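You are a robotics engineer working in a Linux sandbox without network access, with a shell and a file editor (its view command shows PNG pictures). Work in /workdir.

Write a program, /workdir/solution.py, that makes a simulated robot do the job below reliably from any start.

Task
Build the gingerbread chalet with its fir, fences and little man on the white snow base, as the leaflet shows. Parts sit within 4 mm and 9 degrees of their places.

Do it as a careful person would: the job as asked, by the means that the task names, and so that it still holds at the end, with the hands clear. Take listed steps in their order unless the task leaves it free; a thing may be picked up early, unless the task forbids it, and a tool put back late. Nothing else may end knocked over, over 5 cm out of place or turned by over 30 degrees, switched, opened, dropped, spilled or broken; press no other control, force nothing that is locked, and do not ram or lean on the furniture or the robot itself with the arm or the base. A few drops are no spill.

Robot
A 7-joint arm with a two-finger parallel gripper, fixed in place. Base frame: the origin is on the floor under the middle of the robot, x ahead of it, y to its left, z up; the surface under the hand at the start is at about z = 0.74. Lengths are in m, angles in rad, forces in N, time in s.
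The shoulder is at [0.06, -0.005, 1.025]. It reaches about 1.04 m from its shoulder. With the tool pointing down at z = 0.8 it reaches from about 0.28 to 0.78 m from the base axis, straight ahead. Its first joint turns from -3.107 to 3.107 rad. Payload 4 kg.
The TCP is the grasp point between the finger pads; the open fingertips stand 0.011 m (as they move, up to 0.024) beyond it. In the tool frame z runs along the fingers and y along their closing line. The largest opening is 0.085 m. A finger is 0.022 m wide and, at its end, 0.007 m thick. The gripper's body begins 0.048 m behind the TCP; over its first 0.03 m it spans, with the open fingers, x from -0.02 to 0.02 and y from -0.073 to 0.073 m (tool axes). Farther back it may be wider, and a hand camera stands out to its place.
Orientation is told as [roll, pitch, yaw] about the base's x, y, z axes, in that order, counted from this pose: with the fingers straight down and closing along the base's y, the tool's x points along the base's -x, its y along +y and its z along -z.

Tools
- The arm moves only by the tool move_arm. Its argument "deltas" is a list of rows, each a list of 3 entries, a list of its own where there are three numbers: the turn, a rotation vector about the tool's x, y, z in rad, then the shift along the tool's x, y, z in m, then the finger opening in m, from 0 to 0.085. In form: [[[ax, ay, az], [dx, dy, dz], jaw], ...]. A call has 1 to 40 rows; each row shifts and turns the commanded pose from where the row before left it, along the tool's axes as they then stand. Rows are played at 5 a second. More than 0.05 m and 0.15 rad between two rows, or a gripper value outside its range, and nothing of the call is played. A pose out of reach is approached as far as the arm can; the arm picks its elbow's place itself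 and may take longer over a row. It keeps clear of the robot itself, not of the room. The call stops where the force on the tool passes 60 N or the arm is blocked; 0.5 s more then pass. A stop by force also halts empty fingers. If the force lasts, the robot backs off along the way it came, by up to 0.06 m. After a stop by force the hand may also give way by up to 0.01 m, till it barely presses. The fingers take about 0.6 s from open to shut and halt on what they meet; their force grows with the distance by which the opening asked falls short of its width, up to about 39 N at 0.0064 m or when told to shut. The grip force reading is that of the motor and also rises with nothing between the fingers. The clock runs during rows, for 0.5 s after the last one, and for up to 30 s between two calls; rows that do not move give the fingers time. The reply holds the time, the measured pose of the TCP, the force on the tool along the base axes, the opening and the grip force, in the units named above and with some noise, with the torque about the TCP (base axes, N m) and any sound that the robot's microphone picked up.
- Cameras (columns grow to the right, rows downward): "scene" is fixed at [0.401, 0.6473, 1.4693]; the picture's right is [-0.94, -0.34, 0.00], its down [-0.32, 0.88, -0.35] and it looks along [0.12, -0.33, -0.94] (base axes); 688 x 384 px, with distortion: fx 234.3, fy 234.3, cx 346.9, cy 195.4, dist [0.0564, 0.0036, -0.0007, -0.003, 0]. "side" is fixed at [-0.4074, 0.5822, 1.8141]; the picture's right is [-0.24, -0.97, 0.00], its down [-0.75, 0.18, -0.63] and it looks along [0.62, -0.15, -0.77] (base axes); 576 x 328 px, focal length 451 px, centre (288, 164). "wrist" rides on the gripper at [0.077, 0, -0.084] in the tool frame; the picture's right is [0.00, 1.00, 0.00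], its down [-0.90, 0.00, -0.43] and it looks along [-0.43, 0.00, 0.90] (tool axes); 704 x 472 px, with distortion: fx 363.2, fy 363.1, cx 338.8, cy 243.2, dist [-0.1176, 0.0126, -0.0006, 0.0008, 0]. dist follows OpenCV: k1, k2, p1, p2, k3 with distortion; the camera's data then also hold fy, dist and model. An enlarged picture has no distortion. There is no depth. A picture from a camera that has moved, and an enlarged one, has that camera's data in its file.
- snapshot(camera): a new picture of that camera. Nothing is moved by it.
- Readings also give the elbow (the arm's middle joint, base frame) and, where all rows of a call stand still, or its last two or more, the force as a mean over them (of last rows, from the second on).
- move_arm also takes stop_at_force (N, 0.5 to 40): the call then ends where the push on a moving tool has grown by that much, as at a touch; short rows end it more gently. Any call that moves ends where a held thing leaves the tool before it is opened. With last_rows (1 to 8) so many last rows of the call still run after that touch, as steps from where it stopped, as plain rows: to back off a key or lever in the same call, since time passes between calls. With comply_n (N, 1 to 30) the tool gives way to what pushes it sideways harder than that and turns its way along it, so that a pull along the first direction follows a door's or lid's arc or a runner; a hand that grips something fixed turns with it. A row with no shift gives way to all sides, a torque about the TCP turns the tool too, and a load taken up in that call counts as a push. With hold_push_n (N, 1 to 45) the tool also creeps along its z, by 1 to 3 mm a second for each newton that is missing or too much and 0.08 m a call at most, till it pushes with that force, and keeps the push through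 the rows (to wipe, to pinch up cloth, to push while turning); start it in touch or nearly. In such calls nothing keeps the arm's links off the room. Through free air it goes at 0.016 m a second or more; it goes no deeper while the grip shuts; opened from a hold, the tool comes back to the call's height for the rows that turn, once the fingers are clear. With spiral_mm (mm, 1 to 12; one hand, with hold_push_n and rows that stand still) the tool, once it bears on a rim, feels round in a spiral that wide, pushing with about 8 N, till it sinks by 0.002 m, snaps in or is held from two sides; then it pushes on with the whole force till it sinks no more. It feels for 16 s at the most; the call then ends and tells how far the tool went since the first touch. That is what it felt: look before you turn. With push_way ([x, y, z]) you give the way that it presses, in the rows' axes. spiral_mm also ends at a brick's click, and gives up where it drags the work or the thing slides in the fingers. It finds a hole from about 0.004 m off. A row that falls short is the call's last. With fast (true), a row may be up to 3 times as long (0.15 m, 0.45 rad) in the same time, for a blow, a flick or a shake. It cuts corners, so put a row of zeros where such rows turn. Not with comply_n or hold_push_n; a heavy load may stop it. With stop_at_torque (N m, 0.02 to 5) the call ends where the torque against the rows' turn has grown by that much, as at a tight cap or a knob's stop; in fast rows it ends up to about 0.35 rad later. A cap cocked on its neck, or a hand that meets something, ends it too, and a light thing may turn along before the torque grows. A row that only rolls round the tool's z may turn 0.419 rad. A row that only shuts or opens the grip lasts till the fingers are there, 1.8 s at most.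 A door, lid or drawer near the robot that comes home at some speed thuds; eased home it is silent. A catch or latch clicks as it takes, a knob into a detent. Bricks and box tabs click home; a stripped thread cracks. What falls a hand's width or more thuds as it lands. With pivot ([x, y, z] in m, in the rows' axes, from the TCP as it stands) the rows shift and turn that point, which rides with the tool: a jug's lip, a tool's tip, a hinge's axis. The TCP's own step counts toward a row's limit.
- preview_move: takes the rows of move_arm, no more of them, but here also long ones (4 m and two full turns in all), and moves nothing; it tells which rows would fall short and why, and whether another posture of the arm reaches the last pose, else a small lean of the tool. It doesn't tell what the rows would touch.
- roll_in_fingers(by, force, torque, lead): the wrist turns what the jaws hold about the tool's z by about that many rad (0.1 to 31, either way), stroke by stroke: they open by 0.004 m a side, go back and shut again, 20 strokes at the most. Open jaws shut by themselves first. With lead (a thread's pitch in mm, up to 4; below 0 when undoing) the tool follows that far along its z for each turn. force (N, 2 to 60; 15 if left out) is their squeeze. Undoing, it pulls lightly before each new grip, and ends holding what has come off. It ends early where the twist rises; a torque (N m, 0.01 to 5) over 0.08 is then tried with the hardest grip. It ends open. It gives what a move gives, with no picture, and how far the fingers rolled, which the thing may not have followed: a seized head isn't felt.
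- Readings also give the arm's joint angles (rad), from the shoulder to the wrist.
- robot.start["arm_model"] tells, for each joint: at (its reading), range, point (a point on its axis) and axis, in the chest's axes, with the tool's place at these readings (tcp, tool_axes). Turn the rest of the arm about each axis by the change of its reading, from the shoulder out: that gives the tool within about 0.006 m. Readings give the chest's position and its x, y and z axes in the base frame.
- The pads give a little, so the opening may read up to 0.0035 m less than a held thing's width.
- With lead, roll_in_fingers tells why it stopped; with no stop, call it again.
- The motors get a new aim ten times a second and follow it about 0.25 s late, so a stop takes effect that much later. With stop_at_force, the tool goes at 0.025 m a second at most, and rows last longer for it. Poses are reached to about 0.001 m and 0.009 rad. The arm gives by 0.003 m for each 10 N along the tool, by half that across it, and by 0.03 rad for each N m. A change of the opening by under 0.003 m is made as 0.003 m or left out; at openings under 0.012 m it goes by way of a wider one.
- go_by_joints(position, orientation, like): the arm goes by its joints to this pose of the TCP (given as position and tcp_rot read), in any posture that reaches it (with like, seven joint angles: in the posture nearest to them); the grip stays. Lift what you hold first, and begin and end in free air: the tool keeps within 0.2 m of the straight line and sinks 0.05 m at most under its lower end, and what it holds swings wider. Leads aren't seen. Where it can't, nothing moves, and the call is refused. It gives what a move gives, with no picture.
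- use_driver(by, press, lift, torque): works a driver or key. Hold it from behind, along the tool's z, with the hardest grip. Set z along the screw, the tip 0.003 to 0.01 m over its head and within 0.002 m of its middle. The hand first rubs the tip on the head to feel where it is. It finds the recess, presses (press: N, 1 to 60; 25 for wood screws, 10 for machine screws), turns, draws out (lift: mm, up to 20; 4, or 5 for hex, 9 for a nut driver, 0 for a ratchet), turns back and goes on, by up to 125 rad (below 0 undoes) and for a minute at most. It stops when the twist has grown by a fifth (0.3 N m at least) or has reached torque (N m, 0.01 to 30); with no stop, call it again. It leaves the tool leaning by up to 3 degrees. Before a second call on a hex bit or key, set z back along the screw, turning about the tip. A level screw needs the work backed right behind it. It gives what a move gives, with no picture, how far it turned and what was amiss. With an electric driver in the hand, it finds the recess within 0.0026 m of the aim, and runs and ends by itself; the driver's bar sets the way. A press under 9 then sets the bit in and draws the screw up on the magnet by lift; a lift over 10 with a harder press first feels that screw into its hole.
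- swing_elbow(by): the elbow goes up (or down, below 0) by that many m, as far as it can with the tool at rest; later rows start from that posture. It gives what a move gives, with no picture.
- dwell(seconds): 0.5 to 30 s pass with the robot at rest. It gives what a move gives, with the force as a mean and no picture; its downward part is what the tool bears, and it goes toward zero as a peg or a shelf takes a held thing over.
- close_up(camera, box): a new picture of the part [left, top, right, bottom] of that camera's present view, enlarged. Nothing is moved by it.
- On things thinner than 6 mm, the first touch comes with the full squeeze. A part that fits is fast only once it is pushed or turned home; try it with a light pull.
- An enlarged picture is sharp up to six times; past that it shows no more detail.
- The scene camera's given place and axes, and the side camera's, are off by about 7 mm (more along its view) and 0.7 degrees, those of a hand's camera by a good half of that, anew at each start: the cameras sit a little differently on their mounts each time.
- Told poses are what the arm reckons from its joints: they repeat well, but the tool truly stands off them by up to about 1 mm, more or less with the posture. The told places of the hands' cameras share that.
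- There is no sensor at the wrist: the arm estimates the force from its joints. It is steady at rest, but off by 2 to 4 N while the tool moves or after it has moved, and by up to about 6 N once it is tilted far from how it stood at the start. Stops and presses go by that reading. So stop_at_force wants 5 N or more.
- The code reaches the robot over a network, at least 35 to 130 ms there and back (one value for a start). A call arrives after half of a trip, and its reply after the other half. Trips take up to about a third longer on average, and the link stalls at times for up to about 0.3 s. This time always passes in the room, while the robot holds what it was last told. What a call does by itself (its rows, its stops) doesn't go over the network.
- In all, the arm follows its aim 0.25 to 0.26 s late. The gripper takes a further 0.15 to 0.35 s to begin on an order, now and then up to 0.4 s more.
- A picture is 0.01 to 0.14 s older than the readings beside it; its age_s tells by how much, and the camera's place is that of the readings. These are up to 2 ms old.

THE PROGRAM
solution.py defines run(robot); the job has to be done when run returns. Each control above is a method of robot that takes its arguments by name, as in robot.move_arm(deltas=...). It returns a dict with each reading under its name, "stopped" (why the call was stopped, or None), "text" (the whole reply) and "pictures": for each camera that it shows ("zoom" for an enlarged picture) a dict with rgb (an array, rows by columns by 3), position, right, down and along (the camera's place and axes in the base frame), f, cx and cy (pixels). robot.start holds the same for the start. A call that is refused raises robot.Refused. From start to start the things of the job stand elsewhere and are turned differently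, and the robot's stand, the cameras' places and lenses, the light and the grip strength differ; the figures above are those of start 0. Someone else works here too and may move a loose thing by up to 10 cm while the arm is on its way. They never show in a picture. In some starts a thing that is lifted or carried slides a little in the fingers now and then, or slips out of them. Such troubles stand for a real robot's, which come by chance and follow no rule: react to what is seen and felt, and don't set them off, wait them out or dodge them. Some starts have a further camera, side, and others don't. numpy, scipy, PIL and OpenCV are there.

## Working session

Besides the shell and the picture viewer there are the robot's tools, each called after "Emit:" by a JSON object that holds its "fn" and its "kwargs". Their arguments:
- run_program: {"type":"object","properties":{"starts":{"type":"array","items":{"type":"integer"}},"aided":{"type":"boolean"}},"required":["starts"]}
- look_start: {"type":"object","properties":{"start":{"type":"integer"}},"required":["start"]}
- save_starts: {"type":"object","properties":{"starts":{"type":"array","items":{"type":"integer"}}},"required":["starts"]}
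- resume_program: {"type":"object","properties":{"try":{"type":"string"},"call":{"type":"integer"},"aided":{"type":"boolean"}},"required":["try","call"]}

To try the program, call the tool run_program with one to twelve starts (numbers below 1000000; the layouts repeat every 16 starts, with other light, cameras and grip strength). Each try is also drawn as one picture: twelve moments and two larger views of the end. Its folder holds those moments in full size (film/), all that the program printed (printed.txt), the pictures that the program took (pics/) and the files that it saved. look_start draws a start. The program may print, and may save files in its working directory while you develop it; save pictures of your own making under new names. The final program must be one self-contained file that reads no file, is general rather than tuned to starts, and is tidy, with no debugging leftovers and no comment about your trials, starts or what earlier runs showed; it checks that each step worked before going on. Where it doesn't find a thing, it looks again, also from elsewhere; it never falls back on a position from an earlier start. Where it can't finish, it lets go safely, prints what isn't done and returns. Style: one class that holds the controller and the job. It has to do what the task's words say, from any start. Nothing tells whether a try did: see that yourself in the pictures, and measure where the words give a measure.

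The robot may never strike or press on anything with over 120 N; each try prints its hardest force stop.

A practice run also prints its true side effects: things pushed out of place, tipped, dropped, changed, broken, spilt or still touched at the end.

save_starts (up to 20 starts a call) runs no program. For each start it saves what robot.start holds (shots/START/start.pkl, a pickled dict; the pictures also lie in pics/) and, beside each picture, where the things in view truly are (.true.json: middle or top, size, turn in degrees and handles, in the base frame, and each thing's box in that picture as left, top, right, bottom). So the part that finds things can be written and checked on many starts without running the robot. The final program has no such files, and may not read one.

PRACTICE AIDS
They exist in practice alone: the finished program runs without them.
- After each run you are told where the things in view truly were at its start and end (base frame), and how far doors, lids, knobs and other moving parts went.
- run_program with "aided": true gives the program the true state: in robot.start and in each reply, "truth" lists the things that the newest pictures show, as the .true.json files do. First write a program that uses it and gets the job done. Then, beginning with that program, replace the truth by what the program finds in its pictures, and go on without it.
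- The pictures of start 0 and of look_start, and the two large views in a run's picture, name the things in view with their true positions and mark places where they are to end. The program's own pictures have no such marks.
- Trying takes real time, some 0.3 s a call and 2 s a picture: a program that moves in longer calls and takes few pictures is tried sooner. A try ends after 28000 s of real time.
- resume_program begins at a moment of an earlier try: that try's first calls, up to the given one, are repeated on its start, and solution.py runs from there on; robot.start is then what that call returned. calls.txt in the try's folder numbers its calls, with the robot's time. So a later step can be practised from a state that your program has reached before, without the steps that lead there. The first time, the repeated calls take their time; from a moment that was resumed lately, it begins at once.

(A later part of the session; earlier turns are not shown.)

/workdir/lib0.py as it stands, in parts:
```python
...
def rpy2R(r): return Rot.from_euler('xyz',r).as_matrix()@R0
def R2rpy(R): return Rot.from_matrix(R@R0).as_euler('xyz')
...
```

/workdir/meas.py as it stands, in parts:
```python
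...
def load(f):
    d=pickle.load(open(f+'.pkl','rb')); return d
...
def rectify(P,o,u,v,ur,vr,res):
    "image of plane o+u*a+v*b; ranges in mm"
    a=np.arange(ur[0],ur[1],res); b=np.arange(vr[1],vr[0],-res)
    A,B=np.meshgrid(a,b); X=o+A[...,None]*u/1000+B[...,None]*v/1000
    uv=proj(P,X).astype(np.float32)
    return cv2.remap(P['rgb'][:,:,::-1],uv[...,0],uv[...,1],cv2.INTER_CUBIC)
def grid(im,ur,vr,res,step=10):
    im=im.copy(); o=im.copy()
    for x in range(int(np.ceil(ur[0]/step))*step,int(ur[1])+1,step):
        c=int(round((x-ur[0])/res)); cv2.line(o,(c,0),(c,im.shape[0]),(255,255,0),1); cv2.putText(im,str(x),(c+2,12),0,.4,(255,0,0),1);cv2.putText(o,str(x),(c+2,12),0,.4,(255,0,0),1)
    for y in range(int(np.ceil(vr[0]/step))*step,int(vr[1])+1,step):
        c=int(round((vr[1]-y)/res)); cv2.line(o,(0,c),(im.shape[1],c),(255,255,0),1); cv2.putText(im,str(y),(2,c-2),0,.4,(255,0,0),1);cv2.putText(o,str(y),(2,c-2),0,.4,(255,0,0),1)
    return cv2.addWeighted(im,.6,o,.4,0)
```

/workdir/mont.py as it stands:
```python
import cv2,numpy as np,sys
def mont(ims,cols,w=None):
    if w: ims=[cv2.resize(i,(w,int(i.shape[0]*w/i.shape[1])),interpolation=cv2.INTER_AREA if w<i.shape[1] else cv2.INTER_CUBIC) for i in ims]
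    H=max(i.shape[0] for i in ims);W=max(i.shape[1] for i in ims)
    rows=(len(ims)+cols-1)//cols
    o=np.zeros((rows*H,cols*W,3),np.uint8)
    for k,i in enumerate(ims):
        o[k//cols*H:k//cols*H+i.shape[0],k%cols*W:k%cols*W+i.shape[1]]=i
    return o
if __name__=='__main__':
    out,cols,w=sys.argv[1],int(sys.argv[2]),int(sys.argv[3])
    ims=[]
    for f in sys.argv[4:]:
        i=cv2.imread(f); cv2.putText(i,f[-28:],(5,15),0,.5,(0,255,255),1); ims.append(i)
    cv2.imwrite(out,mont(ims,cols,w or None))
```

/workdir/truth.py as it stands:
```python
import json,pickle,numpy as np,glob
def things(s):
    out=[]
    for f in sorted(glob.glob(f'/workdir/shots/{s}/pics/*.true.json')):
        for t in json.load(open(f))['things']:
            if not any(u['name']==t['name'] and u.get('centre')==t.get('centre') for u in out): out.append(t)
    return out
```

View /workdir/v/a.png

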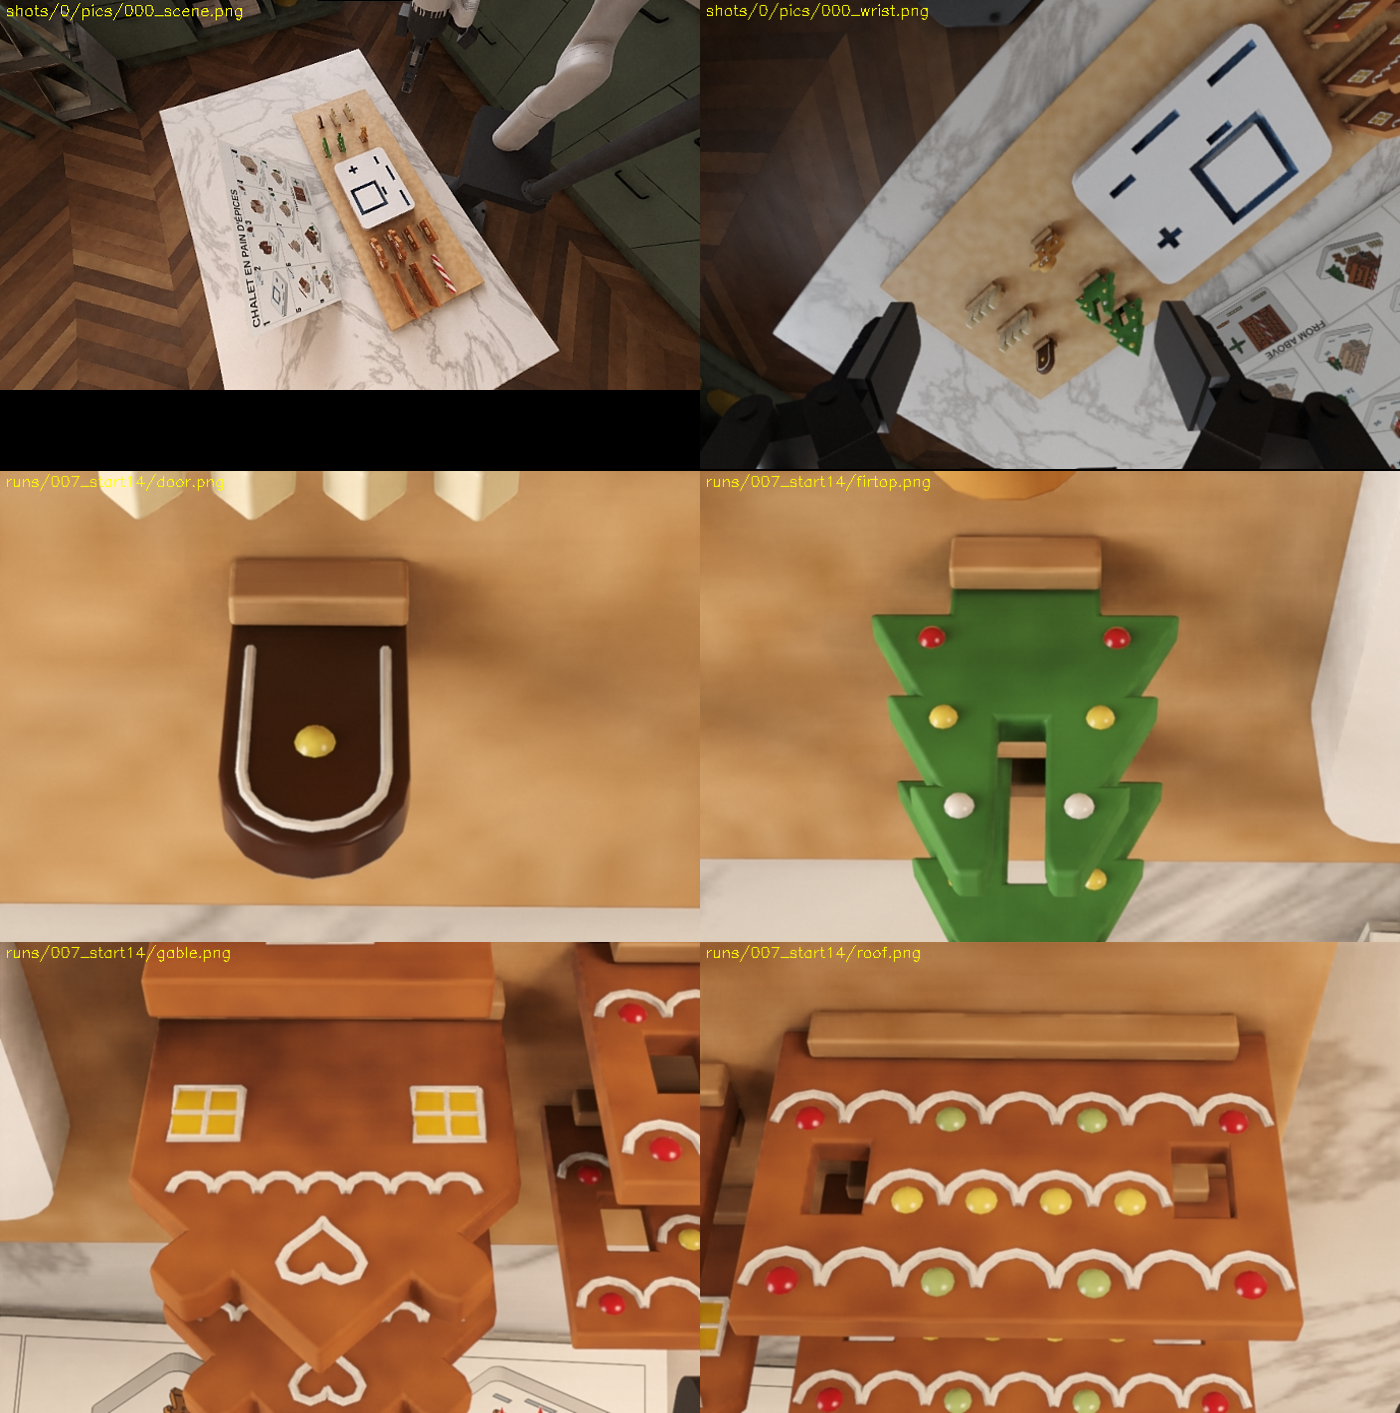

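```bash
cd /workdir; ls runs/* | head -150 | tr '\n' ' '; ls v | tr '\n' ' '; tail -30 solution.py
```

```text
runs/002_start3: pics  runs/003_start14: calls.txt film film.png pics printed.txt solution.py w0.pkl w0.png w1.pkl w1.png z1.pkl z1.png z2.pkl z2.png  runs/004_start14: calls.txt film film.png p1.pkl p1.png p2.pkl p2.png p3.pkl p3.png p4.pkl p4.png p5.pkl p5.png p6.pkl p6.png p7.pkl p7.png p8.pkl p8.png p9.pkl p9.png pa.pkl pa.png pf.pkl pf.png pics printed.txt solution.py w0.pkl w0.png  runs/005_start14: b0.pkl b0.png b1.pkl b1.png b2.pkl b2.png b3.pkl b3.png b4.pkl b4.png b5.pkl b5.png b6.pkl b6.png b7.pkl b7.png bz0.pkl bz0.png bz1.pkl bz1.png bz2.pkl bz2.png bz3.pkl bz3.png bz4.pkl bz4.png bz5.pkl bz5.png bz6.pkl bz6.png bz7.pkl bz7.png calls.txt film film.png pics printed.txt solution.py  runs/006_start14: b0.pkl b0.png b1.pkl b1.png b2.pkl b2.png b3.pkl b3.png b4.pkl b4.png b5.pkl b5.png b6.pkl b6.png b7.pkl b7.png b8.pkl b8.png bk_gable.pkl bk_gable.png bk_roof.pkl bk_roof.png bk_small.pkl bk_small.png calls.txt door.pkl door.png door_s.pkl door_s.png fence.pkl fence.png film film.png firfoot.pkl firfoot.png firfoot_a.pkl firfoot_a.png firtop.pkl firtop.png gable.pkl gable.png man.pkl man.png pics printed.txt roof.pkl roof.png solution.py wall.pkl wall.png  runs/007_start14: b0.pkl b0.png b1.pkl b1.png calls.txt candy.pkl a.png b.png c.png     return a.last
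import builtins
def run(robot):
    f=open('log.txt','w'); globals()['print']=lambda *a: builtins.print(*a,file=f,flush=True)
    a=Arm(robot); d=np.radians
    R=Rz(d(-45))@R0
    gj(a,a.p,a.R); gj(a,np.array([.45,.32,.92]),R)
    L=[]
    def st(tag,dp,dr=(0,0,0)):
        a.go(a.p+np.array(dp)/1000,Rot.from_rotvec(np.array(dr)/1000).as_matrix()@a.R,still=0)
        L.append((tag,a.p.copy(),a.R.copy(),a.last['position'],a.last['tcp_rot'],a.last['joint angles']))
    for i in range(20): st('x',[.15,0,0])
    for i in range(10): st('x',[-.15,0,0])
    for i in range(20): st('y',[0,.15,0])
    for i in range(15): st('z',[0,0,-.2])
    for i in range(20): st('rz',[0,0,0],[0,0,1])
    for i in range(20): st('rx',[0,0,0],[1,0,0])
    for i in range(8): st('up',[0,0,5]); st('dn',[0,0,-5])
    for i in range(10): st('dd',[0,0,-2.3])
    pickle.dump(L,open('steps.pk','wb'))
    P=robot.start['pictures']['scene']
    for n,yaw in enumerate((np.pi,-np.pi/2,np.pi)):
        gj(a,np.array([.42,.32,1.03]),R)
        Rg=Rx(d(35))@Rz(yaw)@R0
        gj(a,np.array([.42,.45,1.03]),Rg)
        if n==2: a.go(a.p,jaw=.01,still=6)
        uv=proj(P,box(a.p-a.R[:,2]*.09,[.2,.2,.16],0)); lo=np.maximum(uv.min(0),0);hi=np.minimum(uv.max(0),[687,383])
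        a.save(f'g{n}',robot.close_up(camera='scene',box=[int(lo[0]),int(lo[1]),int(hi[0]),int(hi[1])])['pictures']['zoom'])
        P2=robot.start['pictures']['side'];uv=proj(P2,box(a.p-a.R[:,2]*.09,[.2,.2,.16],0)); lo=np.maximum(uv.min(0),0);hi=np.minimum(uv.max(0),[575,327])
        a.save(f'h{n}',robot.close_up(camera='side',box=[int(lo[0]),int(lo[1]),int(hi[0]),int(hi[1])])['pictures']['zoom'])
```

```bash
cd /workdir; python3 mont.py v/a.png 2 700 runs/009_start0/g0.png runs/009_start0/h0.png runs/009_start0/g1.png runs/009_start0/h1.png runs/009_start0/g2.png runs/009_start0/h2.png;  python3 mont.py v/b.png 3 520 runs/004_start14/p{2,3,4,5,6,7,8,9,a}.png
```

```text
(no output)
```

View /workdir/v/a.png

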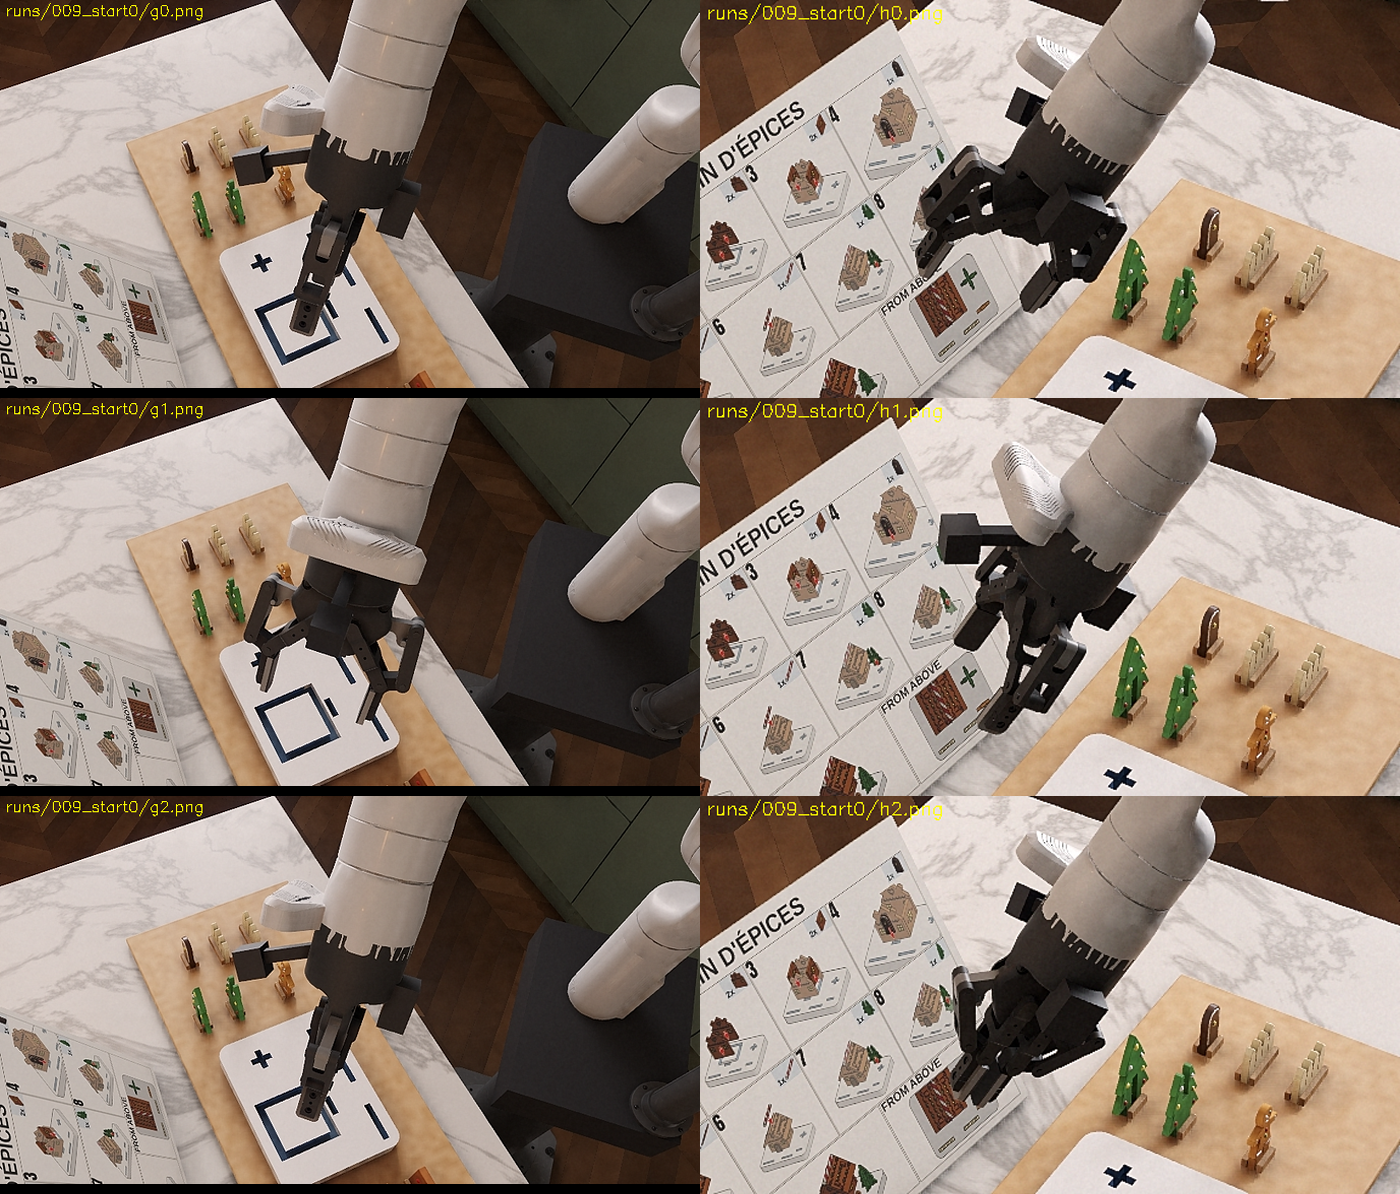

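View /workdir/v/b.png

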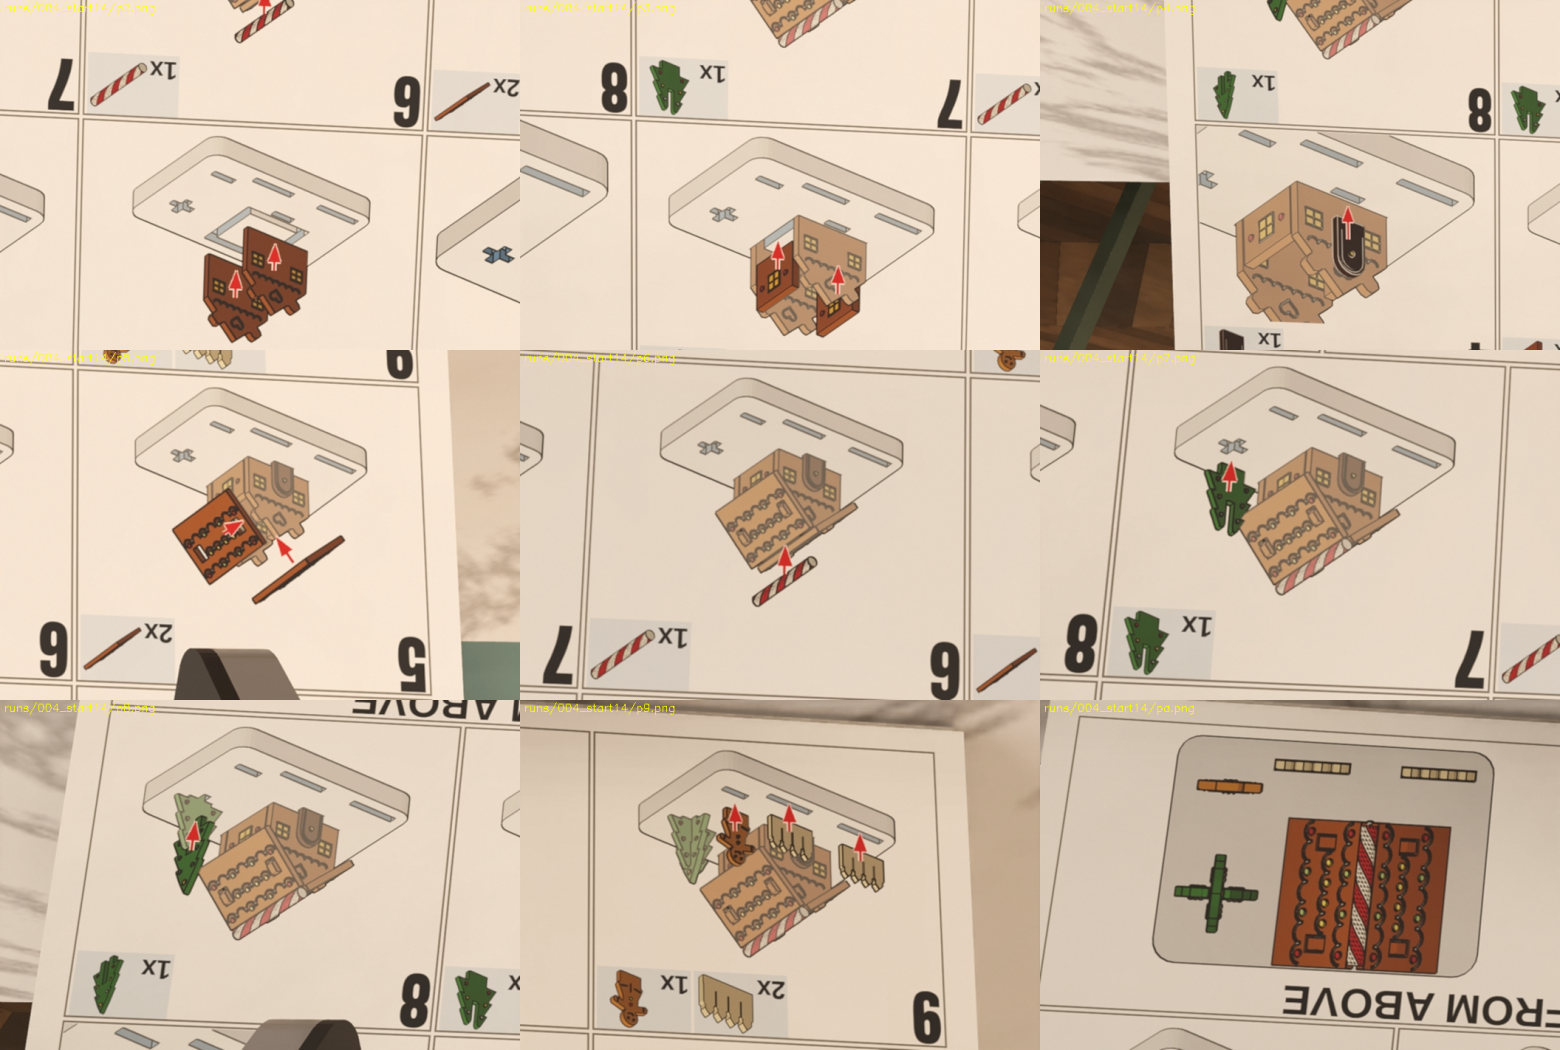

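```bash
cd /workdir; cat > m1.py <<'E'
from meas import *
ims=[]
for n,(u,v) in (('g0',(0,2)),('g2',(0,2)),('g1',(1,2))):
    d=load('runs/009_start0/'+n); R=rpy2R(d['tcp_rot'])
    print(R.T@(d['pic']['position']-d['position']))
    im=rectify(d['pic'],np.array(d['position']),R[:,u],-R[:,v],(-120,120),(-30,230),.45)
    ims.append(grid(im,(-120,120),(-30,230),.45,20))
cv2.imwrite('v/a.png',mont(ims,3))
E
python3 m1.py
```

```text
[-0.0203486  -0.41340407 -0.24797369]
[-0.01863513 -0.41338015 -0.24769567]
[ 0.41454138 -0.0207199  -0.24619715]
```

View /workdir/v/a.png

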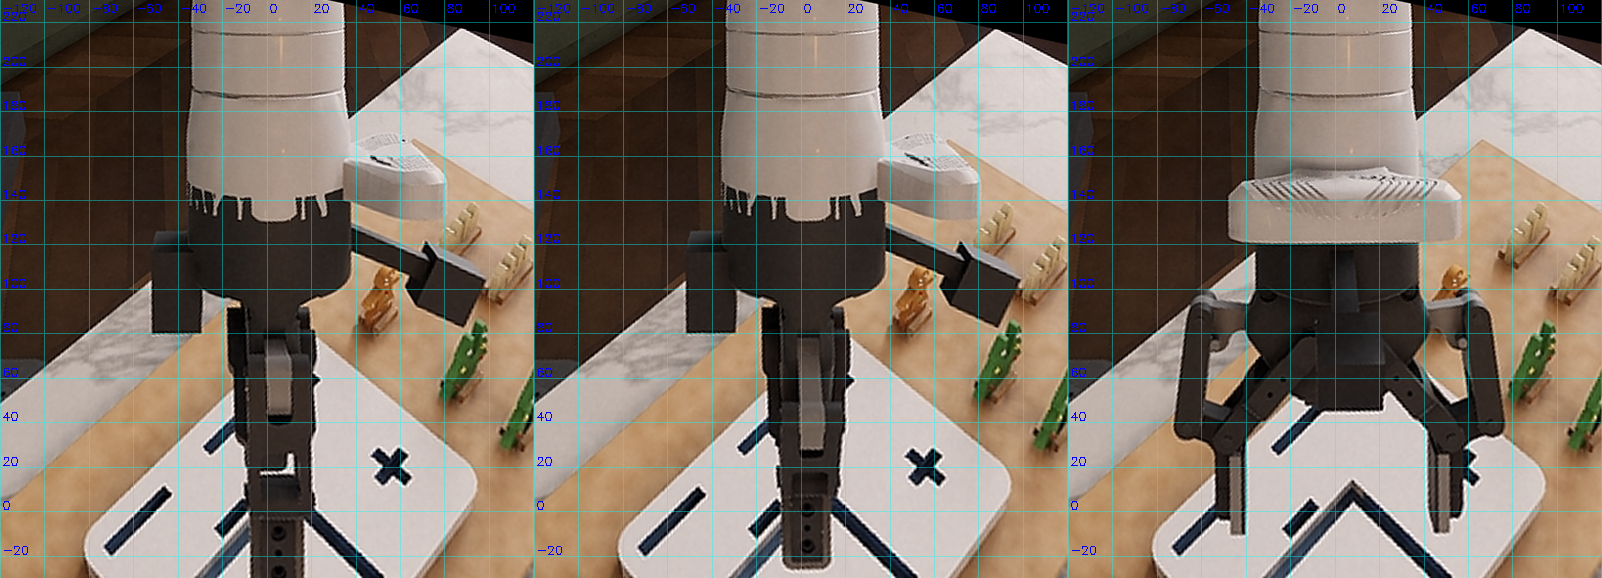

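```bash
cd /workdir; cat > m2.py <<'E'
from lib0 import *
L=pickle.load(open('runs/009_start0/steps.pk','rb'))
p0=L[0][1]; R0_=L[0][2]
prev=None
for i,(tag,p,R,pm,rm,q) in enumerate(L):
    pm=np.array(pm); s=(np.round((pm-p0)*1000,1),np.round(np.array(rm)*1000),np.round(np.array(q)*1000).astype(int))
    if prev is None or np.abs(s[0]-prev[0]).max()>.15 or np.abs(s[1]-prev[1]).max()>1:
        print(i,tag,np.round((p-p0)*1000,2),np.round(R2rpy(R)*1000),'|',*s)
    prev=s
st=pickle.load(open('shots/0/start.pkl','rb')); print(st['arm_model'])
E
python3 m2.py
```

```text
0 x [0. 0. 0.] [   0.    0. -785.] | [ 0.1 -0.2 -0.3] [  -4.   -2. -784.] [ 684  574   -2 1489    2 1080 1672]
5 x [0.75 0.   0.  ] [   0.    0. -785.] | [ 0.8  0.  -0.1] [  -4.   -2. -784.] [ 684  576   -2 1487    3 1082 1672]
6 x [0.9 0.  0. ] [   0.    0. -785.] | [0.6 0.1 0.2] [  -4.   -2. -784.] [ 684  576   -2 1487    3 1082 1672]
9 x [1.35 0.   0.  ] [   0.    0. -785.] | [1.6 0.4 0.3] [  -4.   -2. -784.] [ 682  578   -2 1484    3 1084 1672]
10 x [1.5 0.  0. ] [   0.    0. -785.] | [1.5 0.3 0.1] [  -4.   -2. -784.] [ 682  578   -2 1484    3 1084 1672]
16 x [2.4 0.  0. ] [   0.    0. -785.] | [ 3.  -0.2  0.1] [  -4.   -2. -784.] [ 681  579   -2 1480    3 1086 1676]
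17 x [2.55 0.   0.  ] [   0.    0. -785.] | [ 3.  -0.2 -0.1] [  -4.   -2. -784.] [ 681  579   -2 1480    3 1086 1674]
24 x [2.1 0.  0. ] [   0.    0. -785.] | [ 1.6 -0.4  0.1] [  -4.   -2. -784.] [ 681  576   -2 1485    3 1084 1674]
25 x [1.95 0.   0.  ] [   0.    0. -785.] | [ 1.9 -0.4  0.1] [  -4.   -2. -784.] [ 681  576   -2 1484    3 1084 1674]
27 x [1.65 0.   0.  ] [   0.    0. -785.] | [1.5 0.5 0. ] [  -4.   -2. -784.] [ 682  578   -2 1484    3 1084 1672]
28 x [1.5 0.  0. ] [   0.    0. -785.] | [ 1.5  0.3 -0.2] [  -4.   -2. -784.] [ 682  578   -2 1484    3 1084 1672]
36 y [1.35 1.05 0.  ] [   0.    0. -785.] | [1.1 1.7 0. ] [  -4.   -2. -784.] [ 684  578   -2 1482    3 1086 1670]
37 y [1.35 1.2  0.  ] [   0.    0. -785.] | [ 1.3  1.5 -0.2] [  -4.   -2. -784.] [ 684  578   -2 1482    3 1086 1670]
43 y [1.35 2.1  0.  ] [   0.    0. -785.] | [1.  2.  0.2] [  -4.   -2. -784.] [ 686  578   -2 1480    3 1086 1669]
44 y [1.35 2.25 0.  ] [   0.    0. -785.] | [ 0.9  2.  -0.1] [  -4.   -2. -784.] [ 686  579   -2 1480    3 1086 1669]
52 z [ 1.35  3.   -0.6 ] [   0.    0. -785.] | [ 1.6  2.3 -0.9] [  -4.   -2. -784.] [ 686  581   -3 1478    3 1086 1669]
53 z [ 1.35  3.   -0.8 ] [   0.    0. -785.] | [ 1.5  2.4 -0.1] [  -4.   -2. -784.] [ 686  579   -3 1478    3 1086 1669]
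54 z [ 1.35  3.   -1.  ] [   0.    0. -785.] | [ 1.3  2.7 -1.3] [  -4.   -2. -784.] [ 686  581   -3 1480    3 1084 1669]
58 z [ 1.35  3.   -1.8 ] [   0.    0. -785.] | [ 1.5  2.6 -2.1] [  -4.   -2. -784.] [ 686  583   -3 1482    3 1080 1669]
63 z [ 1.35  3.   -2.8 ] [   0.    0. -785.] | [ 1.5  2.5 -3.2] [  -4.   -2. -784.] [ 686  583   -3 1484    3 1079 1669]
71 rz [ 1.35  3.   -3.  ] [   0.    0. -778.] | [ 1.4  2.7 -3.2] [  -4.   -2. -775.] [ 684  583   -5 1484    5 1079 1676]
72 rz [ 1.35  3.   -3.  ] [   0.    0. -777.] | [ 1.5  2.5 -3.2] [  -4.   -2. -775.] [ 684  583   -5 1484    5 1079 1676]
80 rz [ 1.35  3.   -3.  ] [   0.    0. -769.] | [ 1.5  2.5 -3.2] [  -3.   -2. -766.] [ 682  583   -9 1484    7 1079 1682]
88 rx [ 1.35  3.   -3.  ] [   3.    3. -765.] | [ 1.5  2.5 -3.2] [   0.    7. -766.] [ 674  581  -12 1487    0 1073 1689]
96 rx [ 1.35  3.   -3.  ] [   9.    8. -765.] | [ 1.   3.1 -2.2] [   8.    9. -766.] [ 672  576  -16 1494   -2 1065 1693]
97 rx [ 1.35  3.   -3.  ] [   9.    9. -765.] | [ 1.   3.  -2.4] [   7.    9. -766.] [ 672  578  -14 1494   -2 1065 1693]
103 rx [ 1.35  3.   -3.  ] [  14.   13. -765.] | [ 1.   3.  -2.4] [  12.   18. -765.] [ 665  576  -19 1497   -9 1059 1700]
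105 up [1.35 3.   2.  ] [  14.   14. -765.] | [1.1 2.7 2. ] [  12.   17. -766.] [ 663  569  -19 1491   -9 1072 1700]
106 dn [ 1.35  3.   -3.  ] [  14.   14. -765.] | [ 1.4  2.8 -2.7] [  12.   17. -766.] [ 663  576  -21 1497   -9 1059 1700]
107 up [1.35 3.   2.  ] [  14.   14. -765.] | [1.  2.8 2.1] [  12.   17. -766.] [ 663  571  -21 1491   -7 1072 1698]
108 dn [ 1.35  3.   -3.  ] [  14.   14. -765.] | [ 1.4  3.3 -3. ] [  12.   17. -766.] [ 661  576  -23 1497   -7 1059 1698]
109 up [1.35 3.   2.  ] [  14.   14. -765.] | [1.3 3.  2.1] [  12.   17. -766.] [ 661  571  -24 1491   -7 1072 1698]
110 dn [ 1.35  3.   -3.  ] [  14.   14. -765.] | [ 1.1  3.2 -3.2] [  12.   17. -766.] [ 661  578  -24 1496   -5 1059 1696]
111 up [1.35 3.   2.  ] [  14.   14. -765.] | [1.1 3.2 2. ] [  12.   17. -766.] [ 661  571  -26 1491   -5 1072 1696]
112 dn [ 1.35  3.   -3.  ] [  14.   14. -765.] | [ 1.3  3.2 -2.7] [  12.   17. -766.] [ 660  576  -26 1496   -5 1059 1696]
113 up [1.35 3.   2.  ] [  14.   14. -765.] | [1.  3.  2.1] [  12.   17. -766.] [ 660  571  -26 1491   -3 1072 1695]
114 dn [ 1.35  3.   -3.  ] [  14.   14. -765.] | [ 1.1  3.1 -3.3] [  10.   17. -766.] [ 660  578  -28 1497   -3 1058 1695]
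115 up [1.35 3.   2.  ] [  14.   14. -765.] | [1.  3.  1.6] [  12.   17. -766.] [ 658  571  -30 1491   -3 1072 1695]
116 dn [ 1.35  3.   -3.  ] [  14.   14. -765.] | [ 1.1  3.3 -2.9] [  12.   17. -766.] [ 658  576  -30 1496   -2 1059 1695]
117 up [1.35 3.   2.  ] [  14.   14. -765.] | [1.  3.2 2.6] [  12.   17. -766.] [ 658  571  -31 1489   -2 1073 1693]
118 dn [ 1.35  3.   -3.  ] [  14.   14. -765.] | [ 1.9  2.3 -2.5] [  12.   17. -766.] [ 654  576  -31 1496   -2 1059 1695]
119 up [1.35 3.   2.  ] [  14.   14. -765.] | [1.5 2.7 2.1] [  12.   17. -766.] [ 654  571  -31 1489   -2 1072 1695]
120 dn [ 1.35  3.   -3.  ] [  14.   14. -765.] | [ 1.8  2.7 -3.3] [  10.   17. -766.] [ 654  578  -33 1497    0 1059 1693]
121 dd [ 1.35  3.   -5.3 ] [  14.   14. -765.] | [ 1.5  2.5 -5.3] [  12.   17. -766.] [ 654  579  -33 1501    0 1052 1693]
122 dd [ 1.35  3.   -7.6 ] [  14.   14. -765.] | [ 1.4  2.7 -7.2] [  12.   17. -766.] [ 654  581  -33 1503    0 1047 1693]
123 dd [ 1.35  3.   -9.9 ] [  14.   14. -765.] | [ 1.6  2.9 -9.8] [  12.   17. -766.] [ 654  585  -33 1506    0 1042 1693]
124 dd [  1.35   3.   -12.2 ] [  14.   14. -765.] | [  1.1   2.8 -12.4] [  12.   17. -766.] [ 654  586  -35 1511    2 1033 1691]
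125 dd [  1.35   3.   -14.5 ] [  14.   14. -765.] | [  1.1   2.9 -14.4] [  12.   17. -766.] [ 654  590  -35 1513    2 1028 1691]
126 dd [  1.35   3.   -16.8 ] [  14.   14. -765.] | [  1.4   3.  -16.9] [  10.   17. -766.] [ 654  593  -35 1517    2 1023 1691]
127 dd [  1.35   3.   -19.1 ] [  14.   14. -765.] | [  1.1   2.9 -18.9] [  10.   17. -766.] [ 654  595  -35 1520    2 1018 1691]
128 dd [  1.35   3.   -21.4 ] [  14.   14. -765.] | [  1.5   3.  -21. ] [  12.   17. -766.] [ 653  599  -37 1522    2 1011 1691]
129 dd [  1.35   3.   -23.7 ] [  14.   14. -765.] | [  1.3   3.2 -23.6] [  12.   17. -766.] [ 653  602  -37 1525    3 1004 1691]
130 dd [  1.35   3.   -26.  ] [  14.   14. -765.] | [  1.5   3.2 -26.2] [  12.   17. -766.] [ 653  606  -37 1529    3  998 1691]
{'at': [-0.04206, 0.29164, -0.60249, 1.55404, 0.16755, 1.34792, 2.56319], 'range': [[-3.05433, 3.05433], [-2.19911, 2.19911], [-3.05433, 3.05433], [0.03491, 2.53073], [-3.05433, 3.05433], [-2.04204, 2.04204], [-3.05433, 3.05433]], 'point': [[0.06, 0.0, -0.1284], [0.0598, -0.0054, 0.0], [0.1199, -0.0143, 0.2015], [0.1771, -0.0114, 0.404], [0.3442, 0.105, 0.359], [0.4306, 0.1616, 0.3357], [0.4305, 0.1618, 0.1682]], 'axis': [[0.0, 0.0, 1.0], [0.0421, 0.9991, 0.0], [-0.2873, 0.0121, -0.9578], [-0.5076, 0.846, 0.163], [-0.817, -0.5327, 0.2208], [-0.5461, 0.8377, 0.0003], [-0.0001, -0.0004, 1.0]], 'slides': [False, False, False, False, False, False, False], 'tcp': [0.4306, 0.1618, 0.0262], 'tool_axes': [[-1.0, 0.0006, -0.0001], [0.0006, 1.0, 0.0004], [0.0001, 0.0004, -1.0]]}
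```

```bash
cd /workdir; python3 mont.py v/a.png 4 400 shots/{0,1,2,3,4,5,6,7,8,9,10,11,12,13,14,15}/pics/000_scene.png; python3 - <<'E'
from truth import *
import pickle
for s in range(16):
    T=things(s); st=pickle.load(open(f'shots/{s}/start.pkl','rb'))
    b=[t for t in T if t['name']=='chalet board'][0]; a=[t for t in T if t['name']=='snow base'][0]
    print(s,b['centre'][:2],b['yaw'],a['centre'][:2],a['yaw'],list(st['pictures']),np.round(st['position'],2),np.round(st['chest position'],3),np.round(st['pictures']['scene']['position'],2))
E
```

```text
0 [0.435, 0.336] -45.0 [0.442, 0.343] -45.0 ['scene', 'wrist', 'side'] [0.43 0.16 1.05] [-0.    -0.     1.025] [0.4  0.65 1.47]
1 [0.575, 0.325] -44.0 [0.582, 0.332] -44.0 ['scene', 'wrist', 'side'] [0.51 0.02 1.  ] [0.    0.    1.025] [0.22 0.5  1.31]
2 [0.495, -0.12] -90.0 [0.484, -0.096] 171.0 ['scene', 'wrist', 'side'] [0.45 0.11 1.11] [0.    0.    1.025] [0.05 0.49 1.47]Traceback (most recent call last):
  File "<stdin>", line 5, in <module>
IndexError: list index out of range
```

View /workdir/v/a.png

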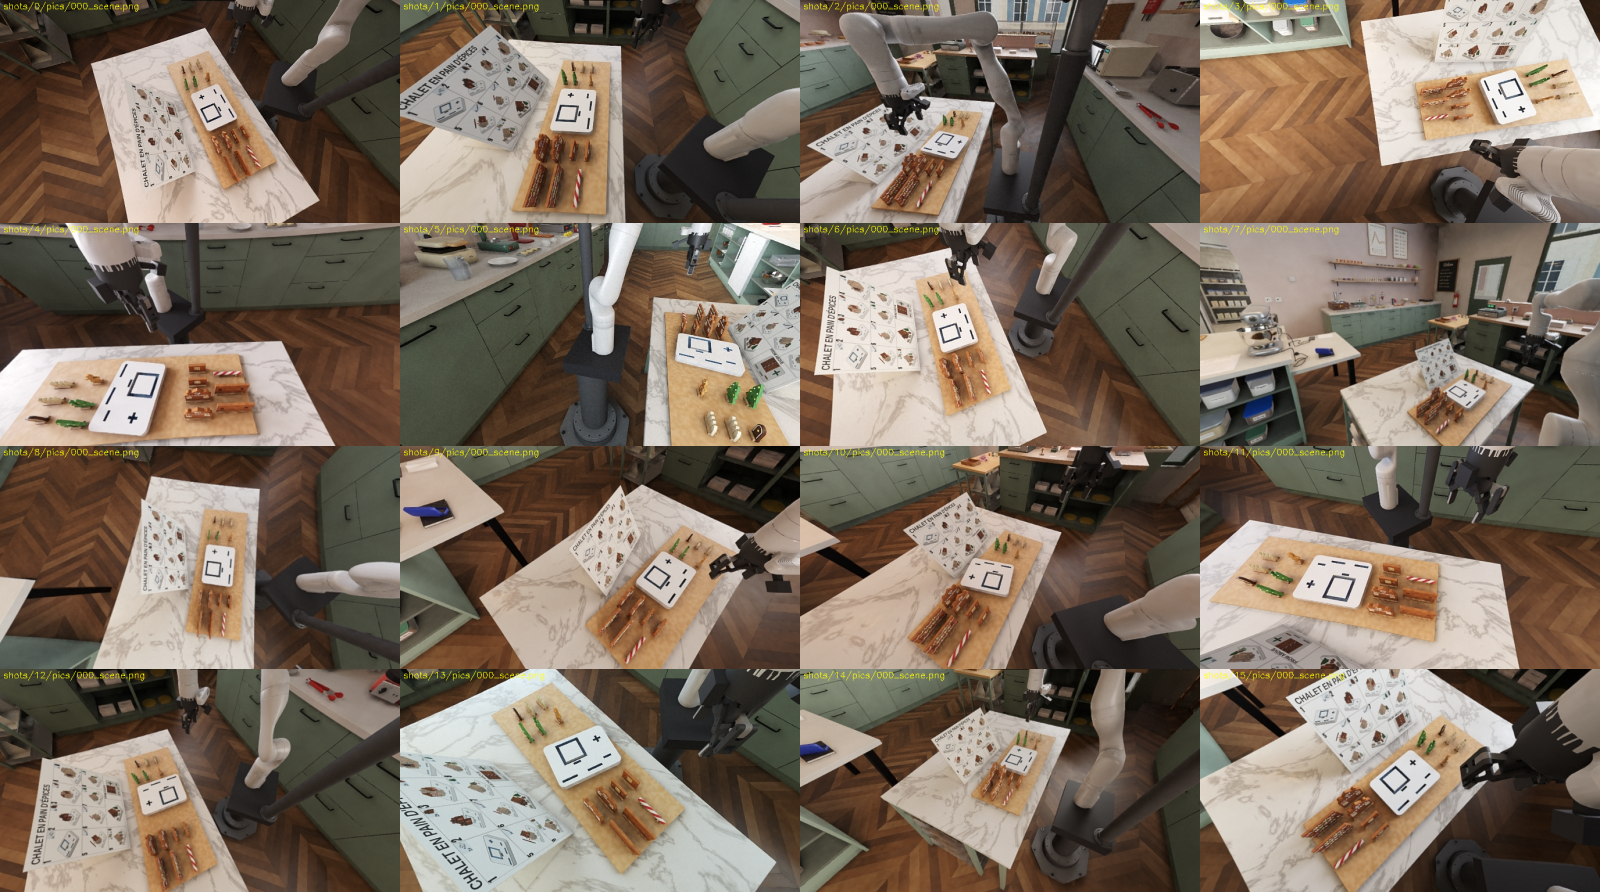

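```bash
cd /workdir; df -h . | tail -1; cat > layouts.py <<'E'
from truth import *
RACK={'gingerbread gable':[(-200,40),(-200,95)],'gingerbread wall':[(-200,-70),(-200,-15)],'gingerbread roof':[(-320,20),(-320,80)],'candy stick':[(-320,-50)],'gingerbread man':[(185,-45)],'fir half with a split top':[(185,40)],'fir half with a split foot':[(185,95)],'white chocolate fence':[(300,-40),(300,15)],'chocolate door':[(300,70)]}
def layout(s):
    T=things(s); A=[];B=[]
    for n,ps in RACK.items():
        c=[t['centre'][:2] for t in T if t['name']==n]
        if len(c)==len(ps): A.append(np.mean(ps,0)); B.append(np.mean(c,0)*1000)
    A=np.array(A)@[1,1j];B=np.array(B)@[1,1j]; yaw=np.angle(((B-B.mean())*np.conj(A-A.mean())).sum()); c=B.mean()-A.mean()*np.exp(1j*yaw)
    a=[t for t in T if t['name']=='snow base'][0]
    return (c.real,c.imag,yaw),(a['centre'][0]*1000,a['centre'][1]*1000,np.radians(a['yaw']))
if __name__=='__main__':
  for s in range(16):
    b,a=layout(s); st=pickle.load(open(f'shots/{s}/start.pkl','rb'))
    d={n:int(max(abs(b[0]+1j*b[1]+(p[0]+1j*p[1])*np.exp(1j*b[2])-60) for p in ps)) for n,ps in RACK.items()}
    print(s,np.round(b[:2]),round(np.degrees(b[2]),1),a[:2],round(np.degrees(a[2]-b[2])%360),len(st['pictures']),list(d.values()))
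E
python3 layouts.py
```

```text
/dev/vda        252G  1.8G   80G   3% /
0 [435. 336.] -45.0 (442.0, 343.0) 0 3 [621, 517, 651, 538, 504, 582, 634, 612, 659]
1 [575. 325.] -44.4 (582.0, 332.0) 0 3 [690, 580, 696, 571, 637, 711, 760, 750, 795]
2 [ 495. -120.] -90.0 (484.0, -96.0) 261 3 [536, 427, 552, 433, 495, 564, 611, 615, 656]
3 [517. 391.] -46.1 (537.0, 368.0) 277 3 [714, 607, 737, 619, 597, 677, 729, 701, 749]
4 [413. 359.] -44.6 (444.0, 340.0) 82 3 [630, 527, 665, 554, 494, 573, 626, 598, 646]
5 [491.  19.] -90.0 (501.0, 54.0) 82 3 [569, 470, 613, 509, 420, 499, 551, 527, 574]
6 [400. 442.] -45.0 (407.0, 449.0) 0 3 [702, 602, 744, 637, 519, 603, 657, 611, 662]
7 [ 490. -216.] -87.4 (499.0, -216.0) 0 3 [515, 406, 506, 379, 562, 622, 664, 689, 725]
8 [435. 336.] -45.0 (442.0, 343.0) 0 3 [621, 517, 651, 538, 504, 582, 634, 612, 659]
9 [562. 345.] -45.1 (592.0, 358.0) 2 3 [699, 590, 710, 587, 627, 703, 754, 738, 784]
10 [408. 432.] -44.5 (412.0, 464.0) 105 3 [695, 594, 734, 625, 523, 606, 660, 618, 668]
11 [464. 298.] -43.6 (471.0, 306.0) 360 3 [600, 492, 620, 502, 525, 599, 649, 640, 684]
12 [516. 312.] -46.0 (535.0, 270.0) 89 3 [648, 540, 664, 544, 571, 646, 697, 683, 729]
13 [511. 328.] -45.0 (497.0, 328.0) 257 3 [655, 547, 672, 552, 574, 650, 701, 685, 731]
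14 [ 486. -139.] -88.6 (496.0, -139.0) 360 3 [519, 410, 530, 409, 503, 570, 615, 626, 666]
15 [435. 477.] -45.0 (442.0, 484.0) 360 3 [748, 647, 787, 677, 569, 652, 706, 658, 710]
```

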